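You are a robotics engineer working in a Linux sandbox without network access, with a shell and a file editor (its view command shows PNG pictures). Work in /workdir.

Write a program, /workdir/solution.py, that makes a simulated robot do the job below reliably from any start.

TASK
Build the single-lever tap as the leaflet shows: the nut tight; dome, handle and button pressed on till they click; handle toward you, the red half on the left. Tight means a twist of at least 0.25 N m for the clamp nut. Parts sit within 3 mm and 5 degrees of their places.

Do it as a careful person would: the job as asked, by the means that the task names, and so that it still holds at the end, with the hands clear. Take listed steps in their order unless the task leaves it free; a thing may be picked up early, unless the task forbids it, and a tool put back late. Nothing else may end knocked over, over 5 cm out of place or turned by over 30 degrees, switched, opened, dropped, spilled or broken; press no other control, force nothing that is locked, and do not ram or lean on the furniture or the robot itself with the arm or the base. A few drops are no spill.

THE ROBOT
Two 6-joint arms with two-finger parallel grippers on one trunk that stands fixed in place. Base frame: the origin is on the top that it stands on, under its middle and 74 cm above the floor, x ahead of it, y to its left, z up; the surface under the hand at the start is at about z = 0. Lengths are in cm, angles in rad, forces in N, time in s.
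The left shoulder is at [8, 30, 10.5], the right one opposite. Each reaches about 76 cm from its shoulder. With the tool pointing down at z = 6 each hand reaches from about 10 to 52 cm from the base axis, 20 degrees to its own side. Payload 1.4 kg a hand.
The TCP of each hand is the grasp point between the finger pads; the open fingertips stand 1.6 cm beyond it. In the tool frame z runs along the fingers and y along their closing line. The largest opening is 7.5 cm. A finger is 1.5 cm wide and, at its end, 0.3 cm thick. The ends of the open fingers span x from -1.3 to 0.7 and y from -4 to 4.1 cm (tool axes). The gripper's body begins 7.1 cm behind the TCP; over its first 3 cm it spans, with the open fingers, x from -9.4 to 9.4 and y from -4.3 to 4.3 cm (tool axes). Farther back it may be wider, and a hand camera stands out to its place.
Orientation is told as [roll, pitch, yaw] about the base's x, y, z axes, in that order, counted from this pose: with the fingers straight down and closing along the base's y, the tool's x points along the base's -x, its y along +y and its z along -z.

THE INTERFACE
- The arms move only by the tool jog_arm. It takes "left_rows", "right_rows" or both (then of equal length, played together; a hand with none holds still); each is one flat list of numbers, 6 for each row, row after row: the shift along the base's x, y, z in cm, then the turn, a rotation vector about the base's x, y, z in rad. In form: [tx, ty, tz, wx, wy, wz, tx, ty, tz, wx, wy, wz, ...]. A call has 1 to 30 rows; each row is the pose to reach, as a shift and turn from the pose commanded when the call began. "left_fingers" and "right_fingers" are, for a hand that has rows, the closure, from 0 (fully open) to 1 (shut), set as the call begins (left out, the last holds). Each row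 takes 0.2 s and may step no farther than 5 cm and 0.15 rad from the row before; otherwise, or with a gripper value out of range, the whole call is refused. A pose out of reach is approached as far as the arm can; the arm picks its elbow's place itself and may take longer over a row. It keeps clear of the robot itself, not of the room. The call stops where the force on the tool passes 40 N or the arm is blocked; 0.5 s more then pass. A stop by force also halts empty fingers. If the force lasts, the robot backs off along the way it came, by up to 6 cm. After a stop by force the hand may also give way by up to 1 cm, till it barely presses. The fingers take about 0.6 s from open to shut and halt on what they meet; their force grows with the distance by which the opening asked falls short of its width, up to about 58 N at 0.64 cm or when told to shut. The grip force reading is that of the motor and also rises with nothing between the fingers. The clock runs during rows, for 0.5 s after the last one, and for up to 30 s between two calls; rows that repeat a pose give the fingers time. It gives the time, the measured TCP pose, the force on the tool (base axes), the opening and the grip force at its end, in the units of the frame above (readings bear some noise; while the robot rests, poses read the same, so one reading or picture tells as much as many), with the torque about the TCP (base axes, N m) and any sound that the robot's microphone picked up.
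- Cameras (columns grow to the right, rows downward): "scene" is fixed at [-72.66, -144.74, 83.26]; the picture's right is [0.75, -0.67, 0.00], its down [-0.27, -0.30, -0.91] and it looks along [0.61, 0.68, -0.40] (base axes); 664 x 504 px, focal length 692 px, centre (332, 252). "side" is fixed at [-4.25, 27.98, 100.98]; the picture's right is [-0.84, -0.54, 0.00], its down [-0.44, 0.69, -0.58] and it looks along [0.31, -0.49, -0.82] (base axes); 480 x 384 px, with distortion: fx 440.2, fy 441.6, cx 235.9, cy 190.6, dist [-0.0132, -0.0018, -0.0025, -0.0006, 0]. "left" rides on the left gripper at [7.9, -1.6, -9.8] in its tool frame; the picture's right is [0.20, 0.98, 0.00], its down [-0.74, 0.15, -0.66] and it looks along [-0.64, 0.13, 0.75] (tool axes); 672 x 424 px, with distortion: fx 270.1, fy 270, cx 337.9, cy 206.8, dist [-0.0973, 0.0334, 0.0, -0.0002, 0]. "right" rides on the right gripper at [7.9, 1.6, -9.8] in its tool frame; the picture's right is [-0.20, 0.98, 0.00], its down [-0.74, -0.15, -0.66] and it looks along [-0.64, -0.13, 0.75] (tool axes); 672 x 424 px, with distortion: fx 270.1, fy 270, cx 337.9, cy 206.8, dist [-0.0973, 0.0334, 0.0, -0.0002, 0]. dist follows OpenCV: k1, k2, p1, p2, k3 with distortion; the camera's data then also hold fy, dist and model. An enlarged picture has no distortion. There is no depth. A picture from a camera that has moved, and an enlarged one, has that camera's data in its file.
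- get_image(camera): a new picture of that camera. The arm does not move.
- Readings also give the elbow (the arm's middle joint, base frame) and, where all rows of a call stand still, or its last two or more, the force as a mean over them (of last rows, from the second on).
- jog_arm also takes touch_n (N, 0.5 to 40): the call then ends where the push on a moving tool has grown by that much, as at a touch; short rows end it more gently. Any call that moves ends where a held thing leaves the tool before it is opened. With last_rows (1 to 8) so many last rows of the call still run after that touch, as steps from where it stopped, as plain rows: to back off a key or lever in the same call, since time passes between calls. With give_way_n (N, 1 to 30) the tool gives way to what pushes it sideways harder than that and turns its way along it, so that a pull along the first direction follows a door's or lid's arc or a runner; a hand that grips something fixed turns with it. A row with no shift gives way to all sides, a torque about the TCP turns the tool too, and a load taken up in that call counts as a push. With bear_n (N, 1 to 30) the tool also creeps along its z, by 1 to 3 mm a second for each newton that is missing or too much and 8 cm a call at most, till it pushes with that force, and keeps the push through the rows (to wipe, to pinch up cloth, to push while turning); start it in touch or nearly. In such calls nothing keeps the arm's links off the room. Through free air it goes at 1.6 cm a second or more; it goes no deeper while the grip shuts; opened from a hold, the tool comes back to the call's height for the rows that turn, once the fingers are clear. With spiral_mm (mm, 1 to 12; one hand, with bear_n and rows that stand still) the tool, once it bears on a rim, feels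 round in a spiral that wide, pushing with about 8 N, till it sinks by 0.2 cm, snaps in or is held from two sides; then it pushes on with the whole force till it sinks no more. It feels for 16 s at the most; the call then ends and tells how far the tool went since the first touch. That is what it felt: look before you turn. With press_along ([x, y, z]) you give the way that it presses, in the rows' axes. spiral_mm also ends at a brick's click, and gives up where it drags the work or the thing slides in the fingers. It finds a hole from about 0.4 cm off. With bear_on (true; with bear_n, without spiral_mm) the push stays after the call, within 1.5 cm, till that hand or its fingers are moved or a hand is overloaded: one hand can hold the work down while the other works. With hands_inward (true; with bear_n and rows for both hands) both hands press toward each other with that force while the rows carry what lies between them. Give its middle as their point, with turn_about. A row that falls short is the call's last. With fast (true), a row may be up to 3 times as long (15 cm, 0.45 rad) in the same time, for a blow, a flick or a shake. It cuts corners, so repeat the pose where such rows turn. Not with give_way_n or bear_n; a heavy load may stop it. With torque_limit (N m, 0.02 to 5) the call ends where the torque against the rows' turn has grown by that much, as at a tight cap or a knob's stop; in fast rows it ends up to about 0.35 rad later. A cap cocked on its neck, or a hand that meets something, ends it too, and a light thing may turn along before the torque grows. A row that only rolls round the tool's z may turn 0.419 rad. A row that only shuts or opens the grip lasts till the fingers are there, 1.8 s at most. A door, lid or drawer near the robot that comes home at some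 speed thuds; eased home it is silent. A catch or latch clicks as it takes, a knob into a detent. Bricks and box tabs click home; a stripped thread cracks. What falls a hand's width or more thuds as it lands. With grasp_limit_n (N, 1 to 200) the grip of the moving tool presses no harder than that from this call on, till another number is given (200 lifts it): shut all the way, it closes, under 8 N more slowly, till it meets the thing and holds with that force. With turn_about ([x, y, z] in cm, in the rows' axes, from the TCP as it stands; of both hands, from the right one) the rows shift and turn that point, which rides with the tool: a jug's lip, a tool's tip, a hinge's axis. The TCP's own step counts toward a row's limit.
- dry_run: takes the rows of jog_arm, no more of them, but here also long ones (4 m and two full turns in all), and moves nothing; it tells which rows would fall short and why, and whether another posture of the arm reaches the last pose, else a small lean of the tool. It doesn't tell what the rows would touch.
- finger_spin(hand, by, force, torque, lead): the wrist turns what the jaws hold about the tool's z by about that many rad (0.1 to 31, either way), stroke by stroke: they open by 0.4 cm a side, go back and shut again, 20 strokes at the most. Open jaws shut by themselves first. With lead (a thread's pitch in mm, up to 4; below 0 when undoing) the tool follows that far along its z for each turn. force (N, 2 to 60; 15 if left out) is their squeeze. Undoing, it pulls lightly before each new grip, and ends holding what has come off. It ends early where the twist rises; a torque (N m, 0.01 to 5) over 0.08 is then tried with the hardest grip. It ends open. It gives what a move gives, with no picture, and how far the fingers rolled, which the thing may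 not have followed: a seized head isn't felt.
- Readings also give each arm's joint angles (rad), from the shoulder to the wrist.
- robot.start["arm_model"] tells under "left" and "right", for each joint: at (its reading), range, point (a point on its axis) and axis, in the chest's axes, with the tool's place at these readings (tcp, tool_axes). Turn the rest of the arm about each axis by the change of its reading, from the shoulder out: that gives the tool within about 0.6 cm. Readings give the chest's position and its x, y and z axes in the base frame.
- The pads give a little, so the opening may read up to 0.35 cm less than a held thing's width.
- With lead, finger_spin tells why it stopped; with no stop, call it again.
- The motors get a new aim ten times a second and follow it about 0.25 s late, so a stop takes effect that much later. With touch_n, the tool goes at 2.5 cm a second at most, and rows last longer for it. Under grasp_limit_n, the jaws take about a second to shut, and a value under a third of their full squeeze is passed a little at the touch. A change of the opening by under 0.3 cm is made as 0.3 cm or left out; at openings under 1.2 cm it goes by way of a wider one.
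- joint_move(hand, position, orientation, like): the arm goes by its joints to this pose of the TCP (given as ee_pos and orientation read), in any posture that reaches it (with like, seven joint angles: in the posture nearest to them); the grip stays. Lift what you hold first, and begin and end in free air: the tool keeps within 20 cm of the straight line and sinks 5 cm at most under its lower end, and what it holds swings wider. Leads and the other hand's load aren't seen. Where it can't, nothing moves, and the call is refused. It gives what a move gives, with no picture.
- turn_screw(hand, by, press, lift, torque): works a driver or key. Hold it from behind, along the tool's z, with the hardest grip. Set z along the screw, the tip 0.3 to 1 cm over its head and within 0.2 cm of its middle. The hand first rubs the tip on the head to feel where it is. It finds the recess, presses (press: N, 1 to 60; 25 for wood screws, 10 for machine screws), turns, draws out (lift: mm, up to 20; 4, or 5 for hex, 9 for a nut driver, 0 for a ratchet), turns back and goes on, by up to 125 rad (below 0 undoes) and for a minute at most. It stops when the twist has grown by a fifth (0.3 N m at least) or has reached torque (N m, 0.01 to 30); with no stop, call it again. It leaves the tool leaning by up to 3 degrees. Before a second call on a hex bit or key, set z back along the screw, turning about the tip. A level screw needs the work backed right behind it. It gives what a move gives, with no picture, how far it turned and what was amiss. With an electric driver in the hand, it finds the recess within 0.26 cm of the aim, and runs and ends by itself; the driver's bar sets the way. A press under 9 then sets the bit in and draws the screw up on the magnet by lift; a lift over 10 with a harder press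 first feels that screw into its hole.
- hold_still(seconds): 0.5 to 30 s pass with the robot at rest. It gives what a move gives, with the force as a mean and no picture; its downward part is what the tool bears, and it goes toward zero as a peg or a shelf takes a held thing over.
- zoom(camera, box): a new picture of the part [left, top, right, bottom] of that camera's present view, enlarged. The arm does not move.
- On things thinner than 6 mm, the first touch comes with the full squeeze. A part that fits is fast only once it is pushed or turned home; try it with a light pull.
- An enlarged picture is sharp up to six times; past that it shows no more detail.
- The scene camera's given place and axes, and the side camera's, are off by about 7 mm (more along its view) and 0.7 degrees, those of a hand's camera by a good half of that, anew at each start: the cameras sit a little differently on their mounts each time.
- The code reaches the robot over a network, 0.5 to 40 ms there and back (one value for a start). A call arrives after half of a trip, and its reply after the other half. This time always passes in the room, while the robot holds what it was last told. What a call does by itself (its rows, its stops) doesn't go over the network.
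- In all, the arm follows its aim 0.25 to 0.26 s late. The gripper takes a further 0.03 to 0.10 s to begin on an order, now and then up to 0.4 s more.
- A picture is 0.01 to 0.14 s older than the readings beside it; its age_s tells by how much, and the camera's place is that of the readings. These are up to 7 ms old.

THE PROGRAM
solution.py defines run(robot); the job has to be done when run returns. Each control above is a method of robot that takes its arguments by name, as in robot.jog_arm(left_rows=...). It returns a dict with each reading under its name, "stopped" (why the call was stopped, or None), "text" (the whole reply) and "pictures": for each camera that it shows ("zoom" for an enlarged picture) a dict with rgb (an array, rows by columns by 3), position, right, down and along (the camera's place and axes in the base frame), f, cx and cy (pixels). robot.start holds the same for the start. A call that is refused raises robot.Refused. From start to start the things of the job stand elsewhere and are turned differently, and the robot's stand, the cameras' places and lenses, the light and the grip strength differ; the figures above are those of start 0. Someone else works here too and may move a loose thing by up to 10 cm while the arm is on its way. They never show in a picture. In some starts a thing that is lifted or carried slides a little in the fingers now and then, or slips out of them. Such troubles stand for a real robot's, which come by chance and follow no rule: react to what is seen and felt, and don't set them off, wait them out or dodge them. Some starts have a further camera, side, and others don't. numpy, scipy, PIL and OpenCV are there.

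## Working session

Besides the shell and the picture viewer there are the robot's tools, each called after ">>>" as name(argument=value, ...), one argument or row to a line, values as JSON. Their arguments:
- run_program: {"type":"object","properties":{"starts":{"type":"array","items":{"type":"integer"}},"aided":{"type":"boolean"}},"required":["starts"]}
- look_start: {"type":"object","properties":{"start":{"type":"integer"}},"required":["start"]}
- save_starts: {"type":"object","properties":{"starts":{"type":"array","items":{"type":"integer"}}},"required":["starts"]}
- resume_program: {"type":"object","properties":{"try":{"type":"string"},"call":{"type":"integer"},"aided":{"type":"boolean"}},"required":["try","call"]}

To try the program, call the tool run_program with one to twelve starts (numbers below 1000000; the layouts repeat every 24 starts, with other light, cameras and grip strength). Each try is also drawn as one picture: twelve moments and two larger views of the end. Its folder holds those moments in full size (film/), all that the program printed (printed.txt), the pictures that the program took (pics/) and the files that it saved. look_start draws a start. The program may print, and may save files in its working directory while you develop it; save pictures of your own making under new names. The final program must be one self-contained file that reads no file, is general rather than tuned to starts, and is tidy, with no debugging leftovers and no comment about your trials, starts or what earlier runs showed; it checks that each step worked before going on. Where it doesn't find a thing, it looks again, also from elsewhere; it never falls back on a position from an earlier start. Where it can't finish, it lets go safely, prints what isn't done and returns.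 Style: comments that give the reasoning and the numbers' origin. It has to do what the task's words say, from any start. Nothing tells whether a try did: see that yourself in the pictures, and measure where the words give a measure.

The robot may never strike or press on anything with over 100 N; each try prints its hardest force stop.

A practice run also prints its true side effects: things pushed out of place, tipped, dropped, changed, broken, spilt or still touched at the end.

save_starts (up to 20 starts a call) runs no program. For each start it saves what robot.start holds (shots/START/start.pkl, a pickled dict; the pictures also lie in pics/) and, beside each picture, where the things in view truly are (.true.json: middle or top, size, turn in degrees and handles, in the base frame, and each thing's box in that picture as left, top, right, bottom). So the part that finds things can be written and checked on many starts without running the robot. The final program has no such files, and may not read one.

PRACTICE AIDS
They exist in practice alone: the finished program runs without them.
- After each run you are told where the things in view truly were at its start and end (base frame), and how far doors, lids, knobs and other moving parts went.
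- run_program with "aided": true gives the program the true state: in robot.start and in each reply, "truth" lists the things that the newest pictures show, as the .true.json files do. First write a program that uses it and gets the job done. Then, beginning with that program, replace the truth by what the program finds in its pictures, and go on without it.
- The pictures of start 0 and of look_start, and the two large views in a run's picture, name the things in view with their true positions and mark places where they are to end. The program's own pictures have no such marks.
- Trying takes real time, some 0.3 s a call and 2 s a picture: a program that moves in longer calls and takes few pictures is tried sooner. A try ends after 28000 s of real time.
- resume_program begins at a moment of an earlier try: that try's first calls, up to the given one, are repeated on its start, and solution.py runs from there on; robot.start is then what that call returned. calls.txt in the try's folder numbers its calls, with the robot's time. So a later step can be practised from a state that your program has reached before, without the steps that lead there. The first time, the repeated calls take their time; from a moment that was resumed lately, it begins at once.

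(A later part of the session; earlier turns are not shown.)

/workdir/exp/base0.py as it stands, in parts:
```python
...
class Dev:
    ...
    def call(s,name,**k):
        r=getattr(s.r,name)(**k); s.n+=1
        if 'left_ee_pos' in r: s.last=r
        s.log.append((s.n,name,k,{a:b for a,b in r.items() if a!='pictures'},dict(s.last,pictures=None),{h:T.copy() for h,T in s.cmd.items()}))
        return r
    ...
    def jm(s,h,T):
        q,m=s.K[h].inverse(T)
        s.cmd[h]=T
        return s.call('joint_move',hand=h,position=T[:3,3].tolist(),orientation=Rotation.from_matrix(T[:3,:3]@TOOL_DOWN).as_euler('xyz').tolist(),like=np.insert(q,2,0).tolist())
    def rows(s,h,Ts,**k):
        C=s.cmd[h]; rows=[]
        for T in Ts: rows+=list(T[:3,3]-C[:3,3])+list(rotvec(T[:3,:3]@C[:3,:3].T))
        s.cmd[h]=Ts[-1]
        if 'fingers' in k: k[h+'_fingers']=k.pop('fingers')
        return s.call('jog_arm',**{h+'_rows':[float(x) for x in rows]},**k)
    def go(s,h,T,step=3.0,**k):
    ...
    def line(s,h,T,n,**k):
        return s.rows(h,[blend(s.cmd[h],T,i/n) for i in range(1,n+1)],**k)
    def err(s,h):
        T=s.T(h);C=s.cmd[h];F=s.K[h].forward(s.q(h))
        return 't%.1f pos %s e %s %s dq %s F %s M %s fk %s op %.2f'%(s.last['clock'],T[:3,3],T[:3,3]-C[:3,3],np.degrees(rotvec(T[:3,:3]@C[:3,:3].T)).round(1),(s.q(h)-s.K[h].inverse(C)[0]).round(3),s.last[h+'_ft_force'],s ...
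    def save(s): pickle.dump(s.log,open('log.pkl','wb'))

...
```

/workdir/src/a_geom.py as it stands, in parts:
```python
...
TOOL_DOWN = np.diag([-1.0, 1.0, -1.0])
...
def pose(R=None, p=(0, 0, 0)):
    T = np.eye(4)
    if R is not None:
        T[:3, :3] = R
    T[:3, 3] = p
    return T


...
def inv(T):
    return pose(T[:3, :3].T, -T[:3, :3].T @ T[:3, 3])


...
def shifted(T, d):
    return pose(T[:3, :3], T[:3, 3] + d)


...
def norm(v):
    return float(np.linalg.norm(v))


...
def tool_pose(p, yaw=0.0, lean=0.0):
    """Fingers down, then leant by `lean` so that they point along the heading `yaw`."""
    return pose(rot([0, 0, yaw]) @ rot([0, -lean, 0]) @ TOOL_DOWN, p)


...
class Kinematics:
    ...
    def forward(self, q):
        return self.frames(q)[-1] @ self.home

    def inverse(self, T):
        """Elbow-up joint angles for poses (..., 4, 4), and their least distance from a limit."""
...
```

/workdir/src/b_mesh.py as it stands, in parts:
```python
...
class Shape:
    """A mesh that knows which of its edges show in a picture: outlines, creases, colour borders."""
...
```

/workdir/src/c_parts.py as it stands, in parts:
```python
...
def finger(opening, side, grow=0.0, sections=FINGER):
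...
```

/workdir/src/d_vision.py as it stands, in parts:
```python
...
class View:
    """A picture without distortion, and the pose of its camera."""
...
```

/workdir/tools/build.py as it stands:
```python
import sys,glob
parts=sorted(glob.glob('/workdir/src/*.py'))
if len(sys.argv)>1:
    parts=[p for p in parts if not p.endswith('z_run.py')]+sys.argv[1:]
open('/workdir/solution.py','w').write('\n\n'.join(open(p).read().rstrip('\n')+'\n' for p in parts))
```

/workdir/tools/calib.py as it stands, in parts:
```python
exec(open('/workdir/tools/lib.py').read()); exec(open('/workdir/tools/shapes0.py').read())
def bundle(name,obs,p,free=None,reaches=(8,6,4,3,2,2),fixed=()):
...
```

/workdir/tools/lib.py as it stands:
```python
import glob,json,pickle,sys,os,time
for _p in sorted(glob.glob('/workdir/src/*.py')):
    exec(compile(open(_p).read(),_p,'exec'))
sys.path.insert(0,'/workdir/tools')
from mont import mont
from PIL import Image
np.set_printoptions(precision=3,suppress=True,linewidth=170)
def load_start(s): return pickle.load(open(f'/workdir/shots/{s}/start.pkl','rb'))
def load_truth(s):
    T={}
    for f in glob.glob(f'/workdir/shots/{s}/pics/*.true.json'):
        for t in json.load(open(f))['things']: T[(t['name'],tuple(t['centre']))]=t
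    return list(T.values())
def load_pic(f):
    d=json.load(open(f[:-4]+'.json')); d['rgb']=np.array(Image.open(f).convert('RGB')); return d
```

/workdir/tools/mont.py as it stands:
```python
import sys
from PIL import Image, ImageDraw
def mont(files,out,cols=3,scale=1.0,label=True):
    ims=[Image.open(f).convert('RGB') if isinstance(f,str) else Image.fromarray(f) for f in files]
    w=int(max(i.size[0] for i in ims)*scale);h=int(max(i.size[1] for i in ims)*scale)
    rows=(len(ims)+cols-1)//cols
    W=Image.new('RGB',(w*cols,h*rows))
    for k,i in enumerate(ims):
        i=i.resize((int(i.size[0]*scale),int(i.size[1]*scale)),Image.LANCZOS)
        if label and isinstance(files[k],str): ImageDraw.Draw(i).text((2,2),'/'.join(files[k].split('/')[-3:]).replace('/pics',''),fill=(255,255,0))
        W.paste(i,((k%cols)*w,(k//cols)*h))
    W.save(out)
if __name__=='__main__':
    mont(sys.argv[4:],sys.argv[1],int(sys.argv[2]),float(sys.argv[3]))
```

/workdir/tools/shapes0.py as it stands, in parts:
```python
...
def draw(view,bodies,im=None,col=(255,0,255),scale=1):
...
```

View /tmp/a.png

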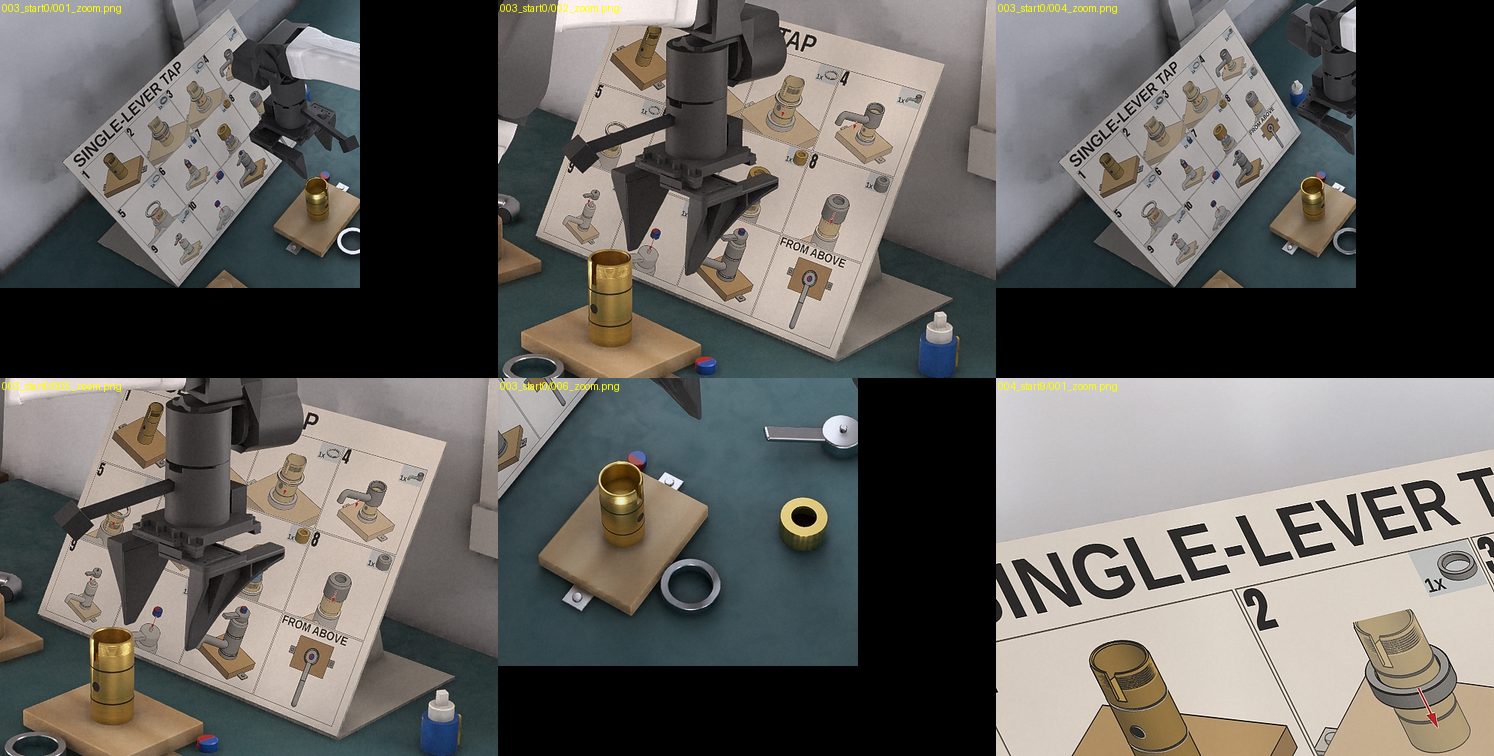

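View /tmp/b.png

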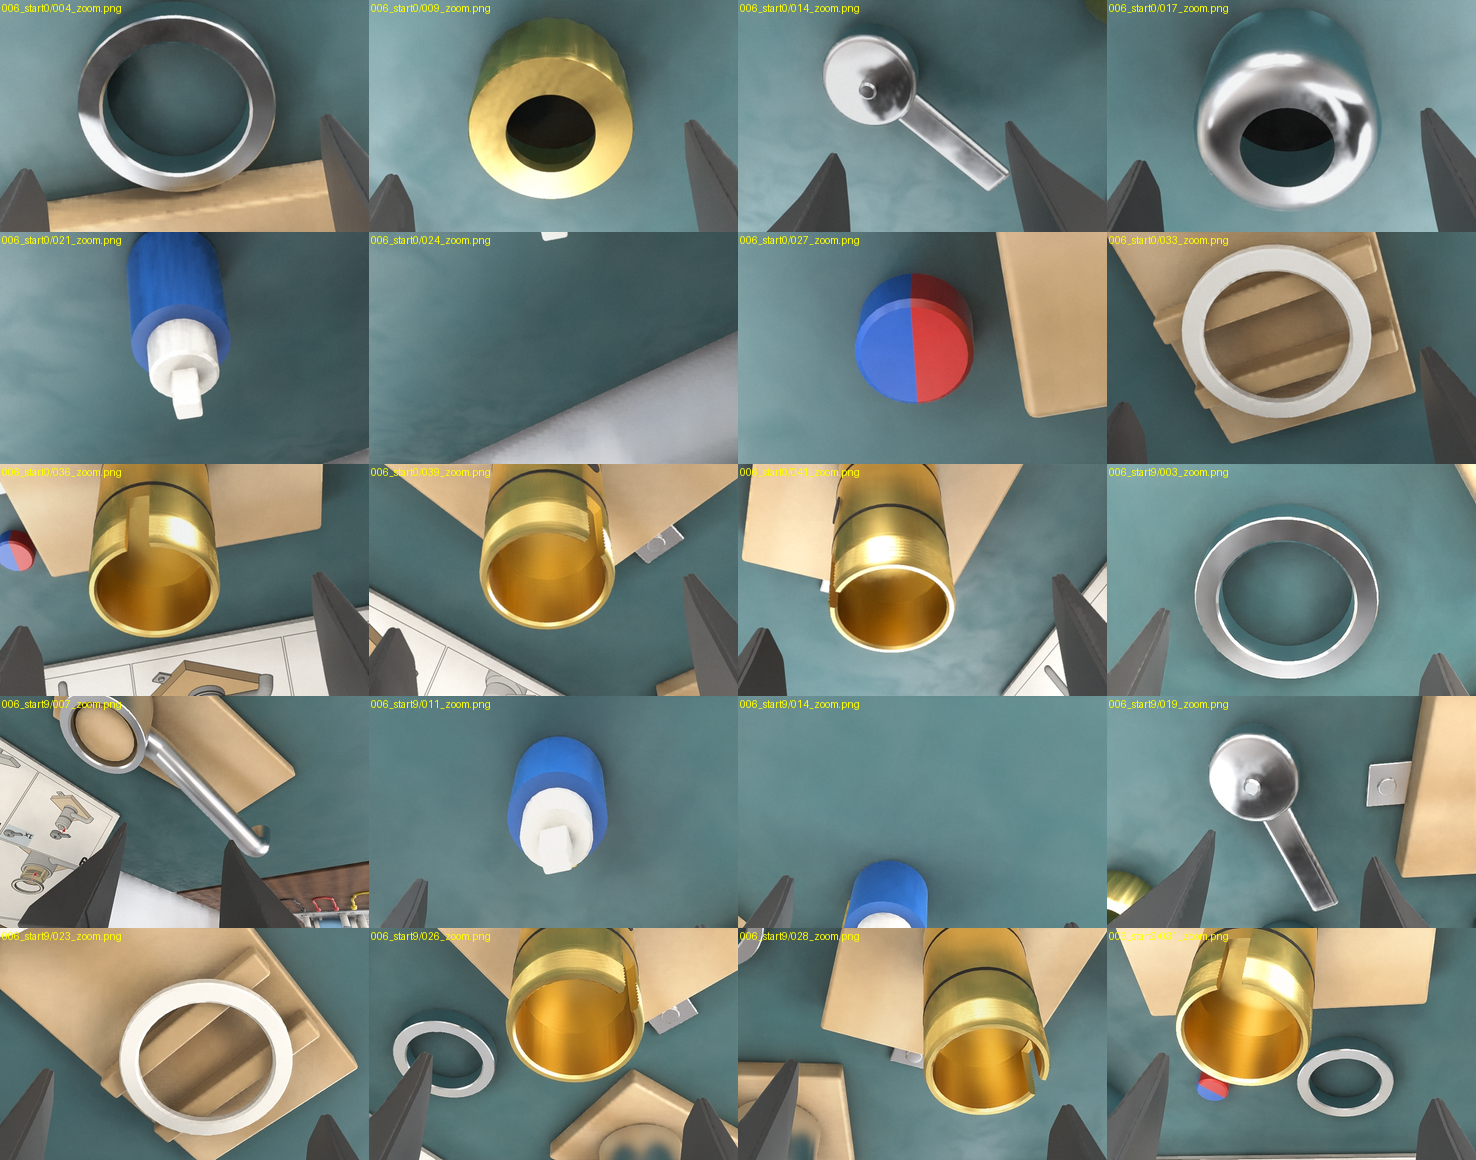

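```bash
cd /workdir; cat > /tmp/l.py <<'E'
exec(open('tools/lib.py').read())
for s in range(24):
    t=load_truth(s); st=load_start(s)
    L=[x for x in t if 'leaflet' in x['name']]
    o=f"{s:2d} {'S' if 'side' in st['pictures'] else '-'} leaf {L[0]['centre'][:2] if L else ''} {L[0]['yaw'] if L else ''} | "
    for x in t:
        if 'leaflet' in x['name'] or 'board' in x['name']: continue
        c=np.array(x['centre']); o+=f"{x['name'].replace('tap ','').replace('red and blue ','').replace('clamp ','')[:3]} {norm(c[:2]-(6,30)):.0f}/{norm(c[:2]-(6,-30)):.0f}{'*%d'%x['tilt'] if x['tilt']>2 else ''} "
    print(o)
for x in load_truth(9): print({k:v for k,v in x.items() if k!='box'})
E
python /tmp/l.py; head -c 1500 runs/006_start9/calls.txt; python - <<'E'
import pickle
L=pickle.load(open('/workdir/runs/006_start9/log.pkl','rb'))
print(L[0][3]['text']); print(L[1][3]['text']); print(L[1][3].keys())
E
```

```text
 0 S leaf [60.0, -20.2] -88.0 | bas 59/23 gli 28/37 spo 45/62*90 gli 35/28 car 95/55 nut 68/18 dom 96/40 han 79/26 but 73/36 
 1 S leaf [65.8, 13.1] -90.0 | bas 18/55 gli 25/80 spo 43/69*20 gli 17/71 car 66/42 nut 53/53 dom 34/30 han 49/41 but 41/61 
 2 S leaf [56.2, 0.8] -137.0 | bas 19/66 gli 50/93 spo 59/89 gli 43/84 car 46/32 nut 39/50 dom 20/49 han 45/68 but 36/34 
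 3 S leaf [52.3, -1.5] -132.0 | bas 28/70 gli 55/94 spo 59/89 gli 47/85 car 41/59 nut 37/27 dom 21/61 han 30/41 but 22/42 
 4 S leaf [50.9, -5.2] -136.0 | bas 35/74 gli 48/95 spo 35/72*90 gli 40/86 car 44/66 nut 22/45 dom 37/35 han 41/54 but 33/48 
 5 S leaf [66.4, -7.6] -91.0 | bas 42/29 gli 14/54 spo 50/84*90 gli 19/45 car 73/32 nut 58/28 dom 64/40 han 49/55 but 52/29 
 6 S leaf [66.2, 12.8] -91.0 | bas 22/70 gli 39/92 spo 31/88*20 gli 32/83 car 30/32 nut 23/53 dom 47/31 han 42/66 but 51/42 
 7 S leaf [55.9, -10.9] -39.0 | bas 46/15 gli 34/27 spo 60/18*20 gli 41/25 car 73/45 nut 81/37 dom 102/65 han 97/49 but 72/36 
 8 S leaf [54.0, -1.5] -136.0 | bas 47/68 gli 39/87 spo 60/85*90 gli 32/78 car 32/41 nut 40/58 dom 19/45 han 33/69 but 39/26 
 9 S leaf [60.5, 1.7] -135.0 | bas 44/59 gli 42/90 spo 50/79 gli 36/82 car 16/61 nut 38/31 dom 42/42 han 30/44 but 42/51 
10 S leaf [63.3, -4.2] -85.0 | bas 24/42 gli 25/54 spo 43/73*15 gli 30/46 car 64/17 nut 81/48 dom 68/29 han 59/42 but 50/27 
11 S leaf [58.7, -26.6] -96.0 | bas 28/60 gli 27/43 spo 45/55 gli 34/35 car 45/26 nut 52/15 dom 82/34 han 69/30 but 64/19 
12 S leaf [64.1, 5.6] -135.0 | bas 38/51 gli 53/91 spo 28/64*101 gli 45/83 car 45/58 nut 36/33 dom 37/23 han 18/47 but 28/33 
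13 S leaf [61.1, -15.9] -98.0 | bas 33/39 gli 24/68 spo 43/76*15 gli 28/61 car 39/30 nut 58/28 dom 47/25 han 63/38 but 69/29 
14 S leaf [61.4, -8.5] -91.0 | bas 49/20 gli 14/50 spo 35/66*90 gli 19/41 car 69/19 nut 60/42 dom 66/32 han 84/49 but 84/41 
15 S leaf [66.2, -18.7] -91.0 | bas 40/37 gli 19/44 spo 41/73*90 gli 28/36 car 56/21 nut 65/47 dom 64/29 han 69/13 but 86/28 
16 S leaf [59.1, 4.5] -97.0 | bas 44/29 gli 15/49 spo 37/78*22 gli 24/43 car 81/49 nut 53/25 dom 66/19 han 65/36 but 72/21 
17 S leaf [50.9, -3.1] -130.0 | bas 46/71 gli 46/87 spo 23/63*20 gli 38/78 car 31/45 nut 18/47 dom 41/19 han 38/53 but 36/26 
18 S leaf [46.1, -36.1] 180.0 | bas 60/40 gli 69/76 spo 44/51*20 gli 61/68 car 42/34 nut 55/30 dom 30/40 han 51/21 but 19/48 
19 S leaf [64.0, 14.2] -91.0 | bas 21/61 gli 30/82 spo 21/44*20 gli 21/74 car 36/31 nut 53/46 dom 68/52 han 41/61 but 43/34 
20 S leaf [55.3, -0.2] -135.0 | bas 18/61 gli 44/89 spo 54/84 gli 36/81 car 33/33 nut 17/52 dom 20/40 han 37/40 but 29/43 
21 S leaf [65.9, 14.5] -90.0 | bas 26/46 gli 17/68 spo 46/56*20 gli 14/59 car 25/54 nut 74/49 dom 62/37 han 46/74 but 20/51 
22 S leaf [50.5, 1.5] -130.0 | bas 39/74 gli 37/83 spo 60/91*15 gli 28/76 car 41/19 nut 15/55 dom 23/42 han 30/47 but 39/22 
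23 S leaf [65.6, -4.0] -87.0 | bas 44/30 gli 13/58 spo 37/68*26 gli 21/52 car 66/33 nut 66/41 dom 58/25 han 81/46 but 64/48 
{'name': 'base ring', 'centre': [46.7, 13.2, 0.6], 'size': [5.6, 5.6, 1.1], 'yaw': -161.0, 'tilt': 0, 'foot_top_z': [0.0, 1.1]}
{'name': 'glide ring', 'centre': [41.0, 53.4, 1.8], 'size': [5.3, 5.3, 0.4], 'yaw': -12.0, 'tilt': 0, 'foot_top_z': [1.6, 2.0]}
{'name': 'tap spout', 'centre': [55.7, 31.9, 5.8], 'size': [5.3, 20.5, 9.0], 'yaw': 152.0, 'tilt': 1, 'foot_top_z': [1.1, 10.6]}
{'name': 'glide ring', 'centre': [39.0, 44.6, 1.8], 'size': [5.3, 5.3, 0.4], 'yaw': -12.0, 'tilt': 0, 'foot_top_z': [1.6, 2.0]}
{'name': 'tap cartridge', 'centre': [22.3, 28.7, 3.0], 'size': [3.5, 3.7, 6.0], 'yaw': 20.0, 'tilt': 0, 'foot_top_z': [0.0, 6.0]}
{'name': 'clamp nut', 'centre': [22.6, -4.4, 1.3], 'size': [4.7, 4.7, 2.6], 'yaw': -67.0, 'tilt': 0, 'foot_top_z': [0.0, 2.6]}
{'name': 'dome cover', 'centre': [35.4, -0.6, 1.8], 'size': [5.4, 5.4, 3.6], 'yaw': 173.0, 'tilt': 0, 'foot_top_z': [0.0, 3.6]}
{'name': 'tap handle', 'centre': [27.7, 8.6, 1.7], 'size': [4.5, 10.7, 3.4], 'yaw': 68.0, 'tilt': 0, 'foot_top_z': [0.0, 3.4]}
{'name': 'red and blue button', 'centre': [41.0, 7.1, 0.5], 'size': [2.0, 2.0, 1.0], 'yaw': -89.0, 'tilt': 0, 'foot_top_z': [0.0, 1.0]}
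{'name': 'ribbed board', 'centre': [40.0, 49.0, 0.8], 'size': [17.0, 7.0, 1.6], 'yaw': -102.0, 'tilt': 0, 'foot_top_z': [0.0, 1.6]}
{'name': 'single-lever tap leaflet', 'centre': [60.5, 1.7, 13.3], 'size': [42.0, 19.3, 26.5], 'yaw': -135.0, 'tilt': 0, 'foot_top_z': [0.0, 26.5]}
{'name': 'peg board', 'centre': [55.2, 30.9, 2.9], 'size': [22.0, 9.0, 5.8], 'yaw': -118.0, 'tilt': 0, 'foot_top_z': [0.0, 5.8]}
1 1.4 s joint_move
2 3.7 s jog_arm
3 3.8 s zoom
4 6.1 s jog_arm
5 7.0 s jog_arm
6 7.1 s zoom
7 8.2 s jog_arm
8 11.6 s jog_arm
9 11.6 s zoom
10 14.8 s jog_arm
11 15.9 s jog_arm
12 15.9 s zoom
13 17.1 s jog_arm
14 19.4 s jog_arm
15 20.8 s jog_arm
16 20.8 s zoom
17 22.1 s jog_arm
18 26.7 s jog_arm
19 26.7 s zoom
20 30.1 s jog_arm
21 30.1 s zoom
22 32.3 s jog_arm
23 32.3 s zoom
24 36.1 s jog_arm
25 36.1 s zoom
clock: 1.4
left_ee_pos: [36.27, 29.93, 15.89]
left_orientation: [-0.003, -0.162, 0.0]
left_ft_force: [0.2, 0.2, 0.4]
left_wrist_torque: [0.0, -0.03, -0.01]
left_opening: 7.51
left_grasp_force: 0.1
left_joint angles: [0.0, 0.143, 0.0, 1.522, 1.314, 1.567, 0.0]
left_elbow: [11.8, 30.01, 36.58]
right_ee_pos: [30.74, -29.65, 12.69]
right_orientation: [0.005, 0.013, 0.002]
right_ft_force: [0.1, 0.5, -0.6]
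right_wrist_torque: [-0.02, 0.0, 0.03]
right_opening: 7.51
right_grasp_force: 0.1
right_joint angles: [0.009, 0.084, 0.0, 1.733, 1.337, 1.566, 0.007]
right_elbow: [10.22, -30.0, 36.8]
chest position: [-0.0, 0.0, 10.49]
chest axes: [[1.0, -0.0001, 0.0], [0.0001, 1.0, 0.0], [0.0, 0.0, 1.0]]
clock: 3.7
left_ee_pos: [46.89, 13.43, 4.71]
left_orientation: [-0.005, -0.009, 0.002]
left_ft_force: [-7.7, 2.7, -1.5]
left_wrist_torque: [0.04, 0.0, 0.02]
left_opening: 7.51
left_grasp_force: 0.1
left_joint angles: [0.351, 0.911, 0.0, 0.817, 1.403, 1.569, 0.353]
left_elbow: [27.5, 22.21, 26.69]
right_ee_pos: [30.74, -29.64, 12.69]
right_orientation: [0.005, 0.013, 0.002]
right_ft_force: [-0.2, -0.2, -0.7]
right_wrist_torque: [-0.01, 0.0, 0.04]
right_opening: 7.51
right_grasp_force: 0.0
right_joint angles: [0.009, 0.084, 0.0, 1.733, 1.337, 1.566, 0.007]
right_elbow: [10.22, -30.0, 36.8]
left joints allow a turn about the tool's z of: [2.443, -1.745]
chest position: [-0.0, 0.0, 10.49]
chest axes: [[1.0, 0.0, 0.0], [0.0, 1.0, 0.0], [0.0, 0.0, 1.0]]
dict_keys(['stopped', 'text', 'clock', 'left_ee_pos', 'left_orientation', 'left_ft_force', 'left_wrist_torque', 'left_opening', 'left_grasp_force', 'left_joint angles', 'left_elbow', 'right_ee_pos', 'right_orientation', 'right_ft_force', 'right_wrist_torque', 'right_opening', 'right_grasp_force', 'right_joint angles', 'right_elbow', "left joints allow a turn about the tool's z of", 'chest position', 'chest axes', 'truth'])
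```

```bash
cd /workdir; cat tools/shapes0.py | tail -12; cat exp/e1.py; cat > /tmp/f.py <<'E'
exec(open('tools/calib.py').read())
ims=[]
for s,h in ((0,'left'),(9,'right'),(5,'left'),(14,'right')):
    st=load_start(s); v=View(st['pictures'][h])
    T=pose(Rotation.from_euler('xyz',st[h+'_orientation']).as_matrix()@TOOL_DOWN,st[h+'_ee_pos'])
    print((inv(T)@v.T).round(3)[:3])
    ims.append(draw(v,[(Shape(finger(7.5,1),finger(7.5,-1)),T)]))
mont(ims,'/tmp/a.png',2,1.0)
E
python /tmp/f.py
```

```text
'taphandle':(mk_handle,dict(R=2.2,h=1.9,a=.3,pr=.4,ph=2.5,pb=.08,w=.75,t=.3,L=8.6,ang=.2,z=1.2)),
'tapspout':(mk_spout,dict(r=2.13,R=2.7,h=4.68,bi=.1,bo=.05,ang=.46,x0=3.7,z0=2.35,L=12.2,rb=1.4,ea=1.22,E=1.6,tr=1.)),
'tap':(mk_tap,dict(R=2.08,h=10.25,bz=1.8,o1=3.92,o2=7.35,ow=.08,bo=.12,bi=.08,r=1.8,fl=7.2,x0=-5.5,x1=5.5,w=7.)),
}
def draw(view,bodies,im=None,col=(255,0,255),scale=1):
    im=cv2.resize(view.rgb,None,fx=scale,fy=scale,interpolation=cv2.INTER_CUBIC) if im is None else im
    for sh,T in bodies:
        e=view.edge_points(sh,T,3/scale)
        for (u,v),s in zip(e['uv'],e['strong']):
            u,v=int((u+.5)*scale),int((v+.5)*scale)
            if 0<=v<im.shape[0] and 0<=u<im.shape[1]: im[v,u]=col if s else (255,255,0)
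    return im
def run(robot):
    print(os.getcwd(),os.path.exists('/workdir/NOTES.md'),os.cpu_count(),sys.version)
    D=Dev(robot); h='right'
    t0=time.time()
    print(D.jm(h,tool_pose((36,-30,16),0,0.15))['text']); print(D.err(h))
    B=np.array([38,-24.5,0])
    for (x,y,z,yaw,lean) in [(36,-25,17,0,.2),(38,-25,14,0,.2),(38,-25,14,.8,.2),(38,-25,14,-.8,.2),(36,-25,14,1.5,0),(36,-25,14,-1.5,0),(36,-25,22,0,.5),(28,-25,8,0,0),(28,-25,16,0,0),(38,-35,10,1.0,0),(34,-14,10,-.8,0),(45,-40,10,1.2,0),(22,-25,12,0,-.3),(40,-25,28,0,.6),(36,-25,17,0,.2)]:
        if z<12: D.go(h,tool_pose((x,y,14),yaw,lean))
        r=D.go(h,tool_pose((x,y,z),yaw,lean))
        if r is None: continue
        print(D.n,D.err(h),r['stopped'],time.time()-t0)
        D.call('get_image',camera=h)
        if z<12: D.go(h,tool_pose((x,y,14),yaw,lean))
    D.save()
[[ 0.202 -0.738 -0.644  7.809]
 [ 0.979  0.152  0.134 -1.789]
 [-0.001 -0.658  0.753 -9.829]]
[[-0.203 -0.737 -0.644  7.863]
 [ 0.979 -0.152 -0.134  1.654]
 [ 0.    -0.658  0.753 -9.67 ]]
[[ 0.205 -0.739 -0.642  7.938]
 [ 0.979  0.155  0.134 -1.559]
 [ 0.    -0.656  0.755 -9.799]]
[[-0.205 -0.737 -0.644  7.904]
 [ 0.979 -0.155 -0.133  1.618]
 [-0.002 -0.658  0.753 -9.689]]
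```

View /tmp/a.png

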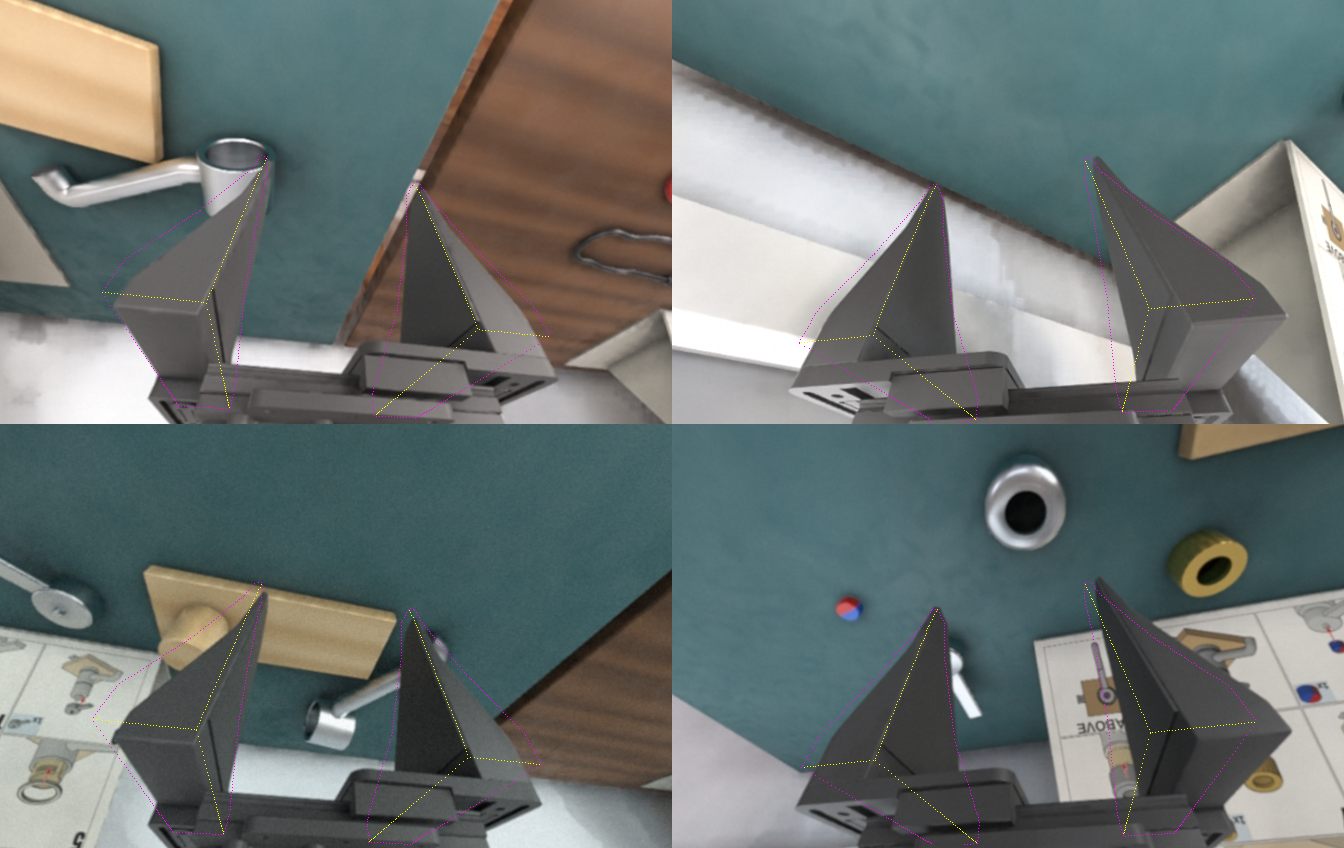

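```bash
cd /workdir; cat > /tmp/f.py <<'E'
exec(open('tools/calib.py').read())
ims=[]
for h in ('left','right'):
    A=np.array([View(load_start(s)['pictures'][h]).rgb for s in range(24)]).astype(np.float32)
    m=A.mean(0); 
    g=np.mean([np.hypot(cv2.Sobel(a,cv2.CV_32F,1,0),cv2.Sobel(a,cv2.CV_32F,0,1)).sum(2) for a in A],0)
    ims.append(cv2.resize(m[130:424,100:640].astype(np.uint8),None,fx=1.3,fy=1.3))
    ims.append(cv2.resize(np.dstack([np.clip(g[130:424,100:640]*1.2,0,255).astype(np.uint8)]*3),None,fx=1.3,fy=1.3))
mont(ims,'/tmp/a.png',2,1.0)
E
python /tmp/f.py
```

```text
(no output)
```

View /tmp/a.png

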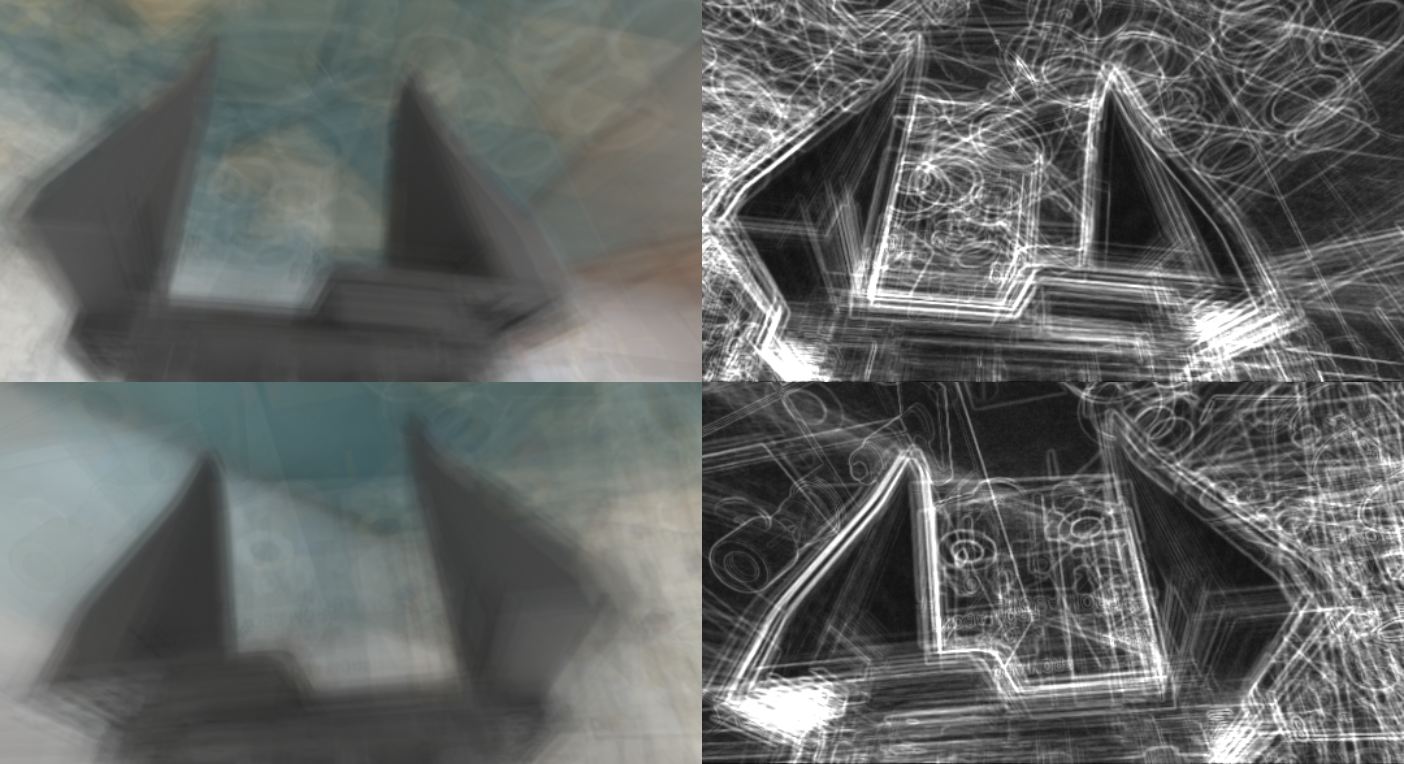

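```bash
cd /workdir; cat > exp/e4.py <<'E'
def run(robot):
    D=Dev(robot); out=open('out.txt','w')
    def P(*a): print(*a,file=out,flush=True)
    h='left'; T=tool_pose((34,31,13),0,0)
    D.jm(h,tool_pose((34,31,15),0,0)); D.go(h,T)
    D.jm('right',tool_pose((22,-42,15),-.5,0))
    for hh in ('left','right'):
        for c in (0,.3,.55,.75,1):
            D.rows(hh,[D.cmd[hh]]*3,fingers=c); P(hh,c,D.err(hh),D.last[hh+'_grasp_force'])
            r=D.call('get_image',camera=hh); pickle.dump((r['pictures'][hh],D.T(hh),{k:v for k,v in D.last.items() if k!='pictures'}),open(f'f_{hh}_{c}.pkl','wb'))
    # stiction
    T=tool_pose((34,31,6),0,0.0); D.go(h,T); P(D.err(h))
    for d in ([.1,0,0],[.2,0,0],[.3,0,0],[.5,0,0],[.3,0,0],[.1,0,0],[0,0,0],[0,.1,0],[0,.2,0],[0,.4,0],[0,.2,0],[0,0,0],[0,0,-.2],[0,0,-.4],[0,0,-.2],[0,0,0],[0,0,.3]):
        D.rows(h,[shifted(T,d)]); P(d,D.err(h))
    K=D.K[h]; q=K.inverse(T)[0]
    for amp in (.02,.012):
        D.go(h,shifted(T,[2,2,2])); D.go(h,T); P('before',D.err(h))
        n=14
        D.rows(h,[K.forward(q+amp*(1-i/n)*(-1)**i*np.array([.6,.6,.6,1,1,1])) for i in range(n)]+[T]); P('dither',amp,D.err(h))
        D.go(h,shifted(T,[-2,-2,2])); D.go(h,T); P('before',D.err(h))
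        n=8
        D.rows(h,[K.forward(q+amp*(1-i/n)*(-1)**i*np.array([.6,.6,.6,1,1,1])) for i in range(n) for _ in (0,1)]+[T]); P('dither2',amp,D.err(h))
    for tn in (3,8):
        D.go(h,tool_pose((34,31,4),0,0))
        r=D.line(h,tool_pose((34,31,-1),0,0),12,touch_n=tn); P(r['text'],r['stopped']); P(D.err(h))
        A=D.T(h); D.cmd[h]=A; D.rows(h,[A]*3); P('still',D.err(h)); D.line(h,shifted(A,[0,0,3]),4); P('up3',D.err(h))
        D.jm(h,tool_pose((34,31,8),0,0))
    D.go(h,tool_pose((34,31,3),0,0))
    r=D.rows(h,[D.cmd[h]]*15,bear_n=5); P(r['text'],r['stopped']); P(D.err(h))
    A=D.T(h); D.cmd[h]=A; D.rows(h,[A]*3); P('still',D.err(h)); D.line(h,shifted(A,[0,0,3]),4); P('up3',D.err(h))
    D.jm(h,tool_pose((34,31,8),0,0)); D.go(h,tool_pose((34,31,3),0,0))
    for z in (2.4,2.2,2,1.8,1.6,1.4,1.2,1,.6,.2,-.2):
        D.rows(h,[tool_pose((34,31,z),0,0)]*2); P(z,D.err(h))
    D.go(h,tool_pose((34,31,8),0,0))
    D.save()
E
python tools/build.py exp/base0.py exp/e4.py
```

```text
(no output)
```

>>> run_program(
  starts=[0,11],
  aided=true,
)

```text
start 0: the program ran to its end; ended at 85 s after 81 calls; force stops 0; side effects: none; picture: runs/008_start0/film.png
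truly, at the start (base frame, cm): base ring middle [28.4, -24.1, 0.6], turned -95.0 degrees; glide ring middle [18.0, 5.1, 1.8], turned -12.0 degrees; tap spout middle [48.3, 15.0, 2.0], turned 94.0 degrees; glide ring middle [16.1, -3.7, 1.8], turned -12.0 degrees; tap cartridge middle [57.5, -49.3, 3.0], turned 61.0 degrees; clamp nut middle [22.6, -35.9, 1.3], turned -31.0 degrees; dome cover middle [25.8, -64.2, 1.8], turned 6.0 degrees; tap handle middle [27.0, -46.1, 1.7], turned 131.0 degrees; red and blue button middle [41.3, -34.2, 0.5], turned -99.0 degrees; single-lever tap leaflet middle [60.0, -20.2, 13.3], turned -88.0 degrees; peg board middle [41.2, 4.9, 2.9], turned -96.0 degrees; ribbed board middle [17.0, 0.7, 0.8], turned -102.0 degrees
truly, at the end (base frame, cm): base ring middle [28.4, -24.1, 0.6], turned -95.0 degrees; glide ring middle [18.0, 5.1, 1.8], turned -12.0 degrees; tap spout middle [48.3, 15.0, 2.0], turned 94.0 degrees; glide ring middle [16.1, -3.7, 1.8], turned -12.0 degrees; tap cartridge middle [57.5, -49.3, 3.0], turned 61.0 degrees; clamp nut middle [22.6, -35.9, 1.3], turned -31.0 degrees; dome cover middle [25.8, -64.2, 1.8], turned 6.0 degrees; tap handle middle [27.0, -46.1, 1.7], turned 131.0 degrees; red and blue button middle [41.3, -34.2, 0.5], turned -99.0 degrees; peg board middle [41.2, 4.9, 2.9], turned -96.0 degrees; ribbed board middle [17.0, 0.7, 0.8], turned -102.0 degrees; single-lever tap leaflet middle [60.0, -20.2, 13.3], turned -88.0 degrees

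start 11: the program ran to its end; ended at 84 s after 81 calls; force stops 0; side effects: none; picture: runs/008_start11/film.png
truly, at the start (base frame, cm): base ring middle [33.1, 23.6, 0.6], turned -166.0 degrees; glide ring middle [23.4, 9.3, 1.8], turned -3.0 degrees; tap spout middle [45.3, 9.1, 5.8], turned -180.0 degrees; glide ring middle [22.9, 0.3, 1.8], turned -3.0 degrees; tap cartridge middle [24.1, -11.1, 3.0], turned -106.0 degrees; clamp nut middle [17.3, -20.9, 1.3], turned 121.0 degrees; dome cover middle [35.3, -47.1, 1.8], turned 104.0 degrees; tap handle middle [36.4, -32.2, 1.7], turned -29.0 degrees; red and blue button middle [25.3, -30.8, 0.5], turned -167.0 degrees; single-lever tap leaflet middle [58.7, -26.6, 13.3], turned -96.0 degrees; peg board middle [45.3, 8.0, 2.9], turned -90.0 degrees; ribbed board middle [23.1, 4.8, 0.8], turned -93.0 degrees
truly, at the end (base frame, cm): base ring middle [33.1, 23.6, 0.6], turned -166.0 degrees; glide ring middle [23.4, 9.3, 1.8], turned -3.0 degrees; tap spout middle [45.3, 9.1, 5.8], turned -180.0 degrees; glide ring middle [22.9, 0.3, 1.8], turned -3.0 degrees; tap cartridge middle [24.1, -11.1, 3.0], turned -106.0 degrees; clamp nut middle [17.3, -20.9, 1.3], turned 121.0 degrees; dome cover middle [35.3, -47.1, 1.8], turned 104.0 degrees; tap handle middle [36.4, -32.2, 1.7], turned -29.0 degrees; red and blue button middle [25.3, -30.8, 0.5], turned -167.0 degrees; peg board middle [45.3, 8.0, 2.9], turned -90.0 degrees; ribbed board middle [23.1, 4.8, 0.8], turned -93.0 degrees; single-lever tap leaflet middle [58.7, -26.6, 13.3], turned -96.0 degrees
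```

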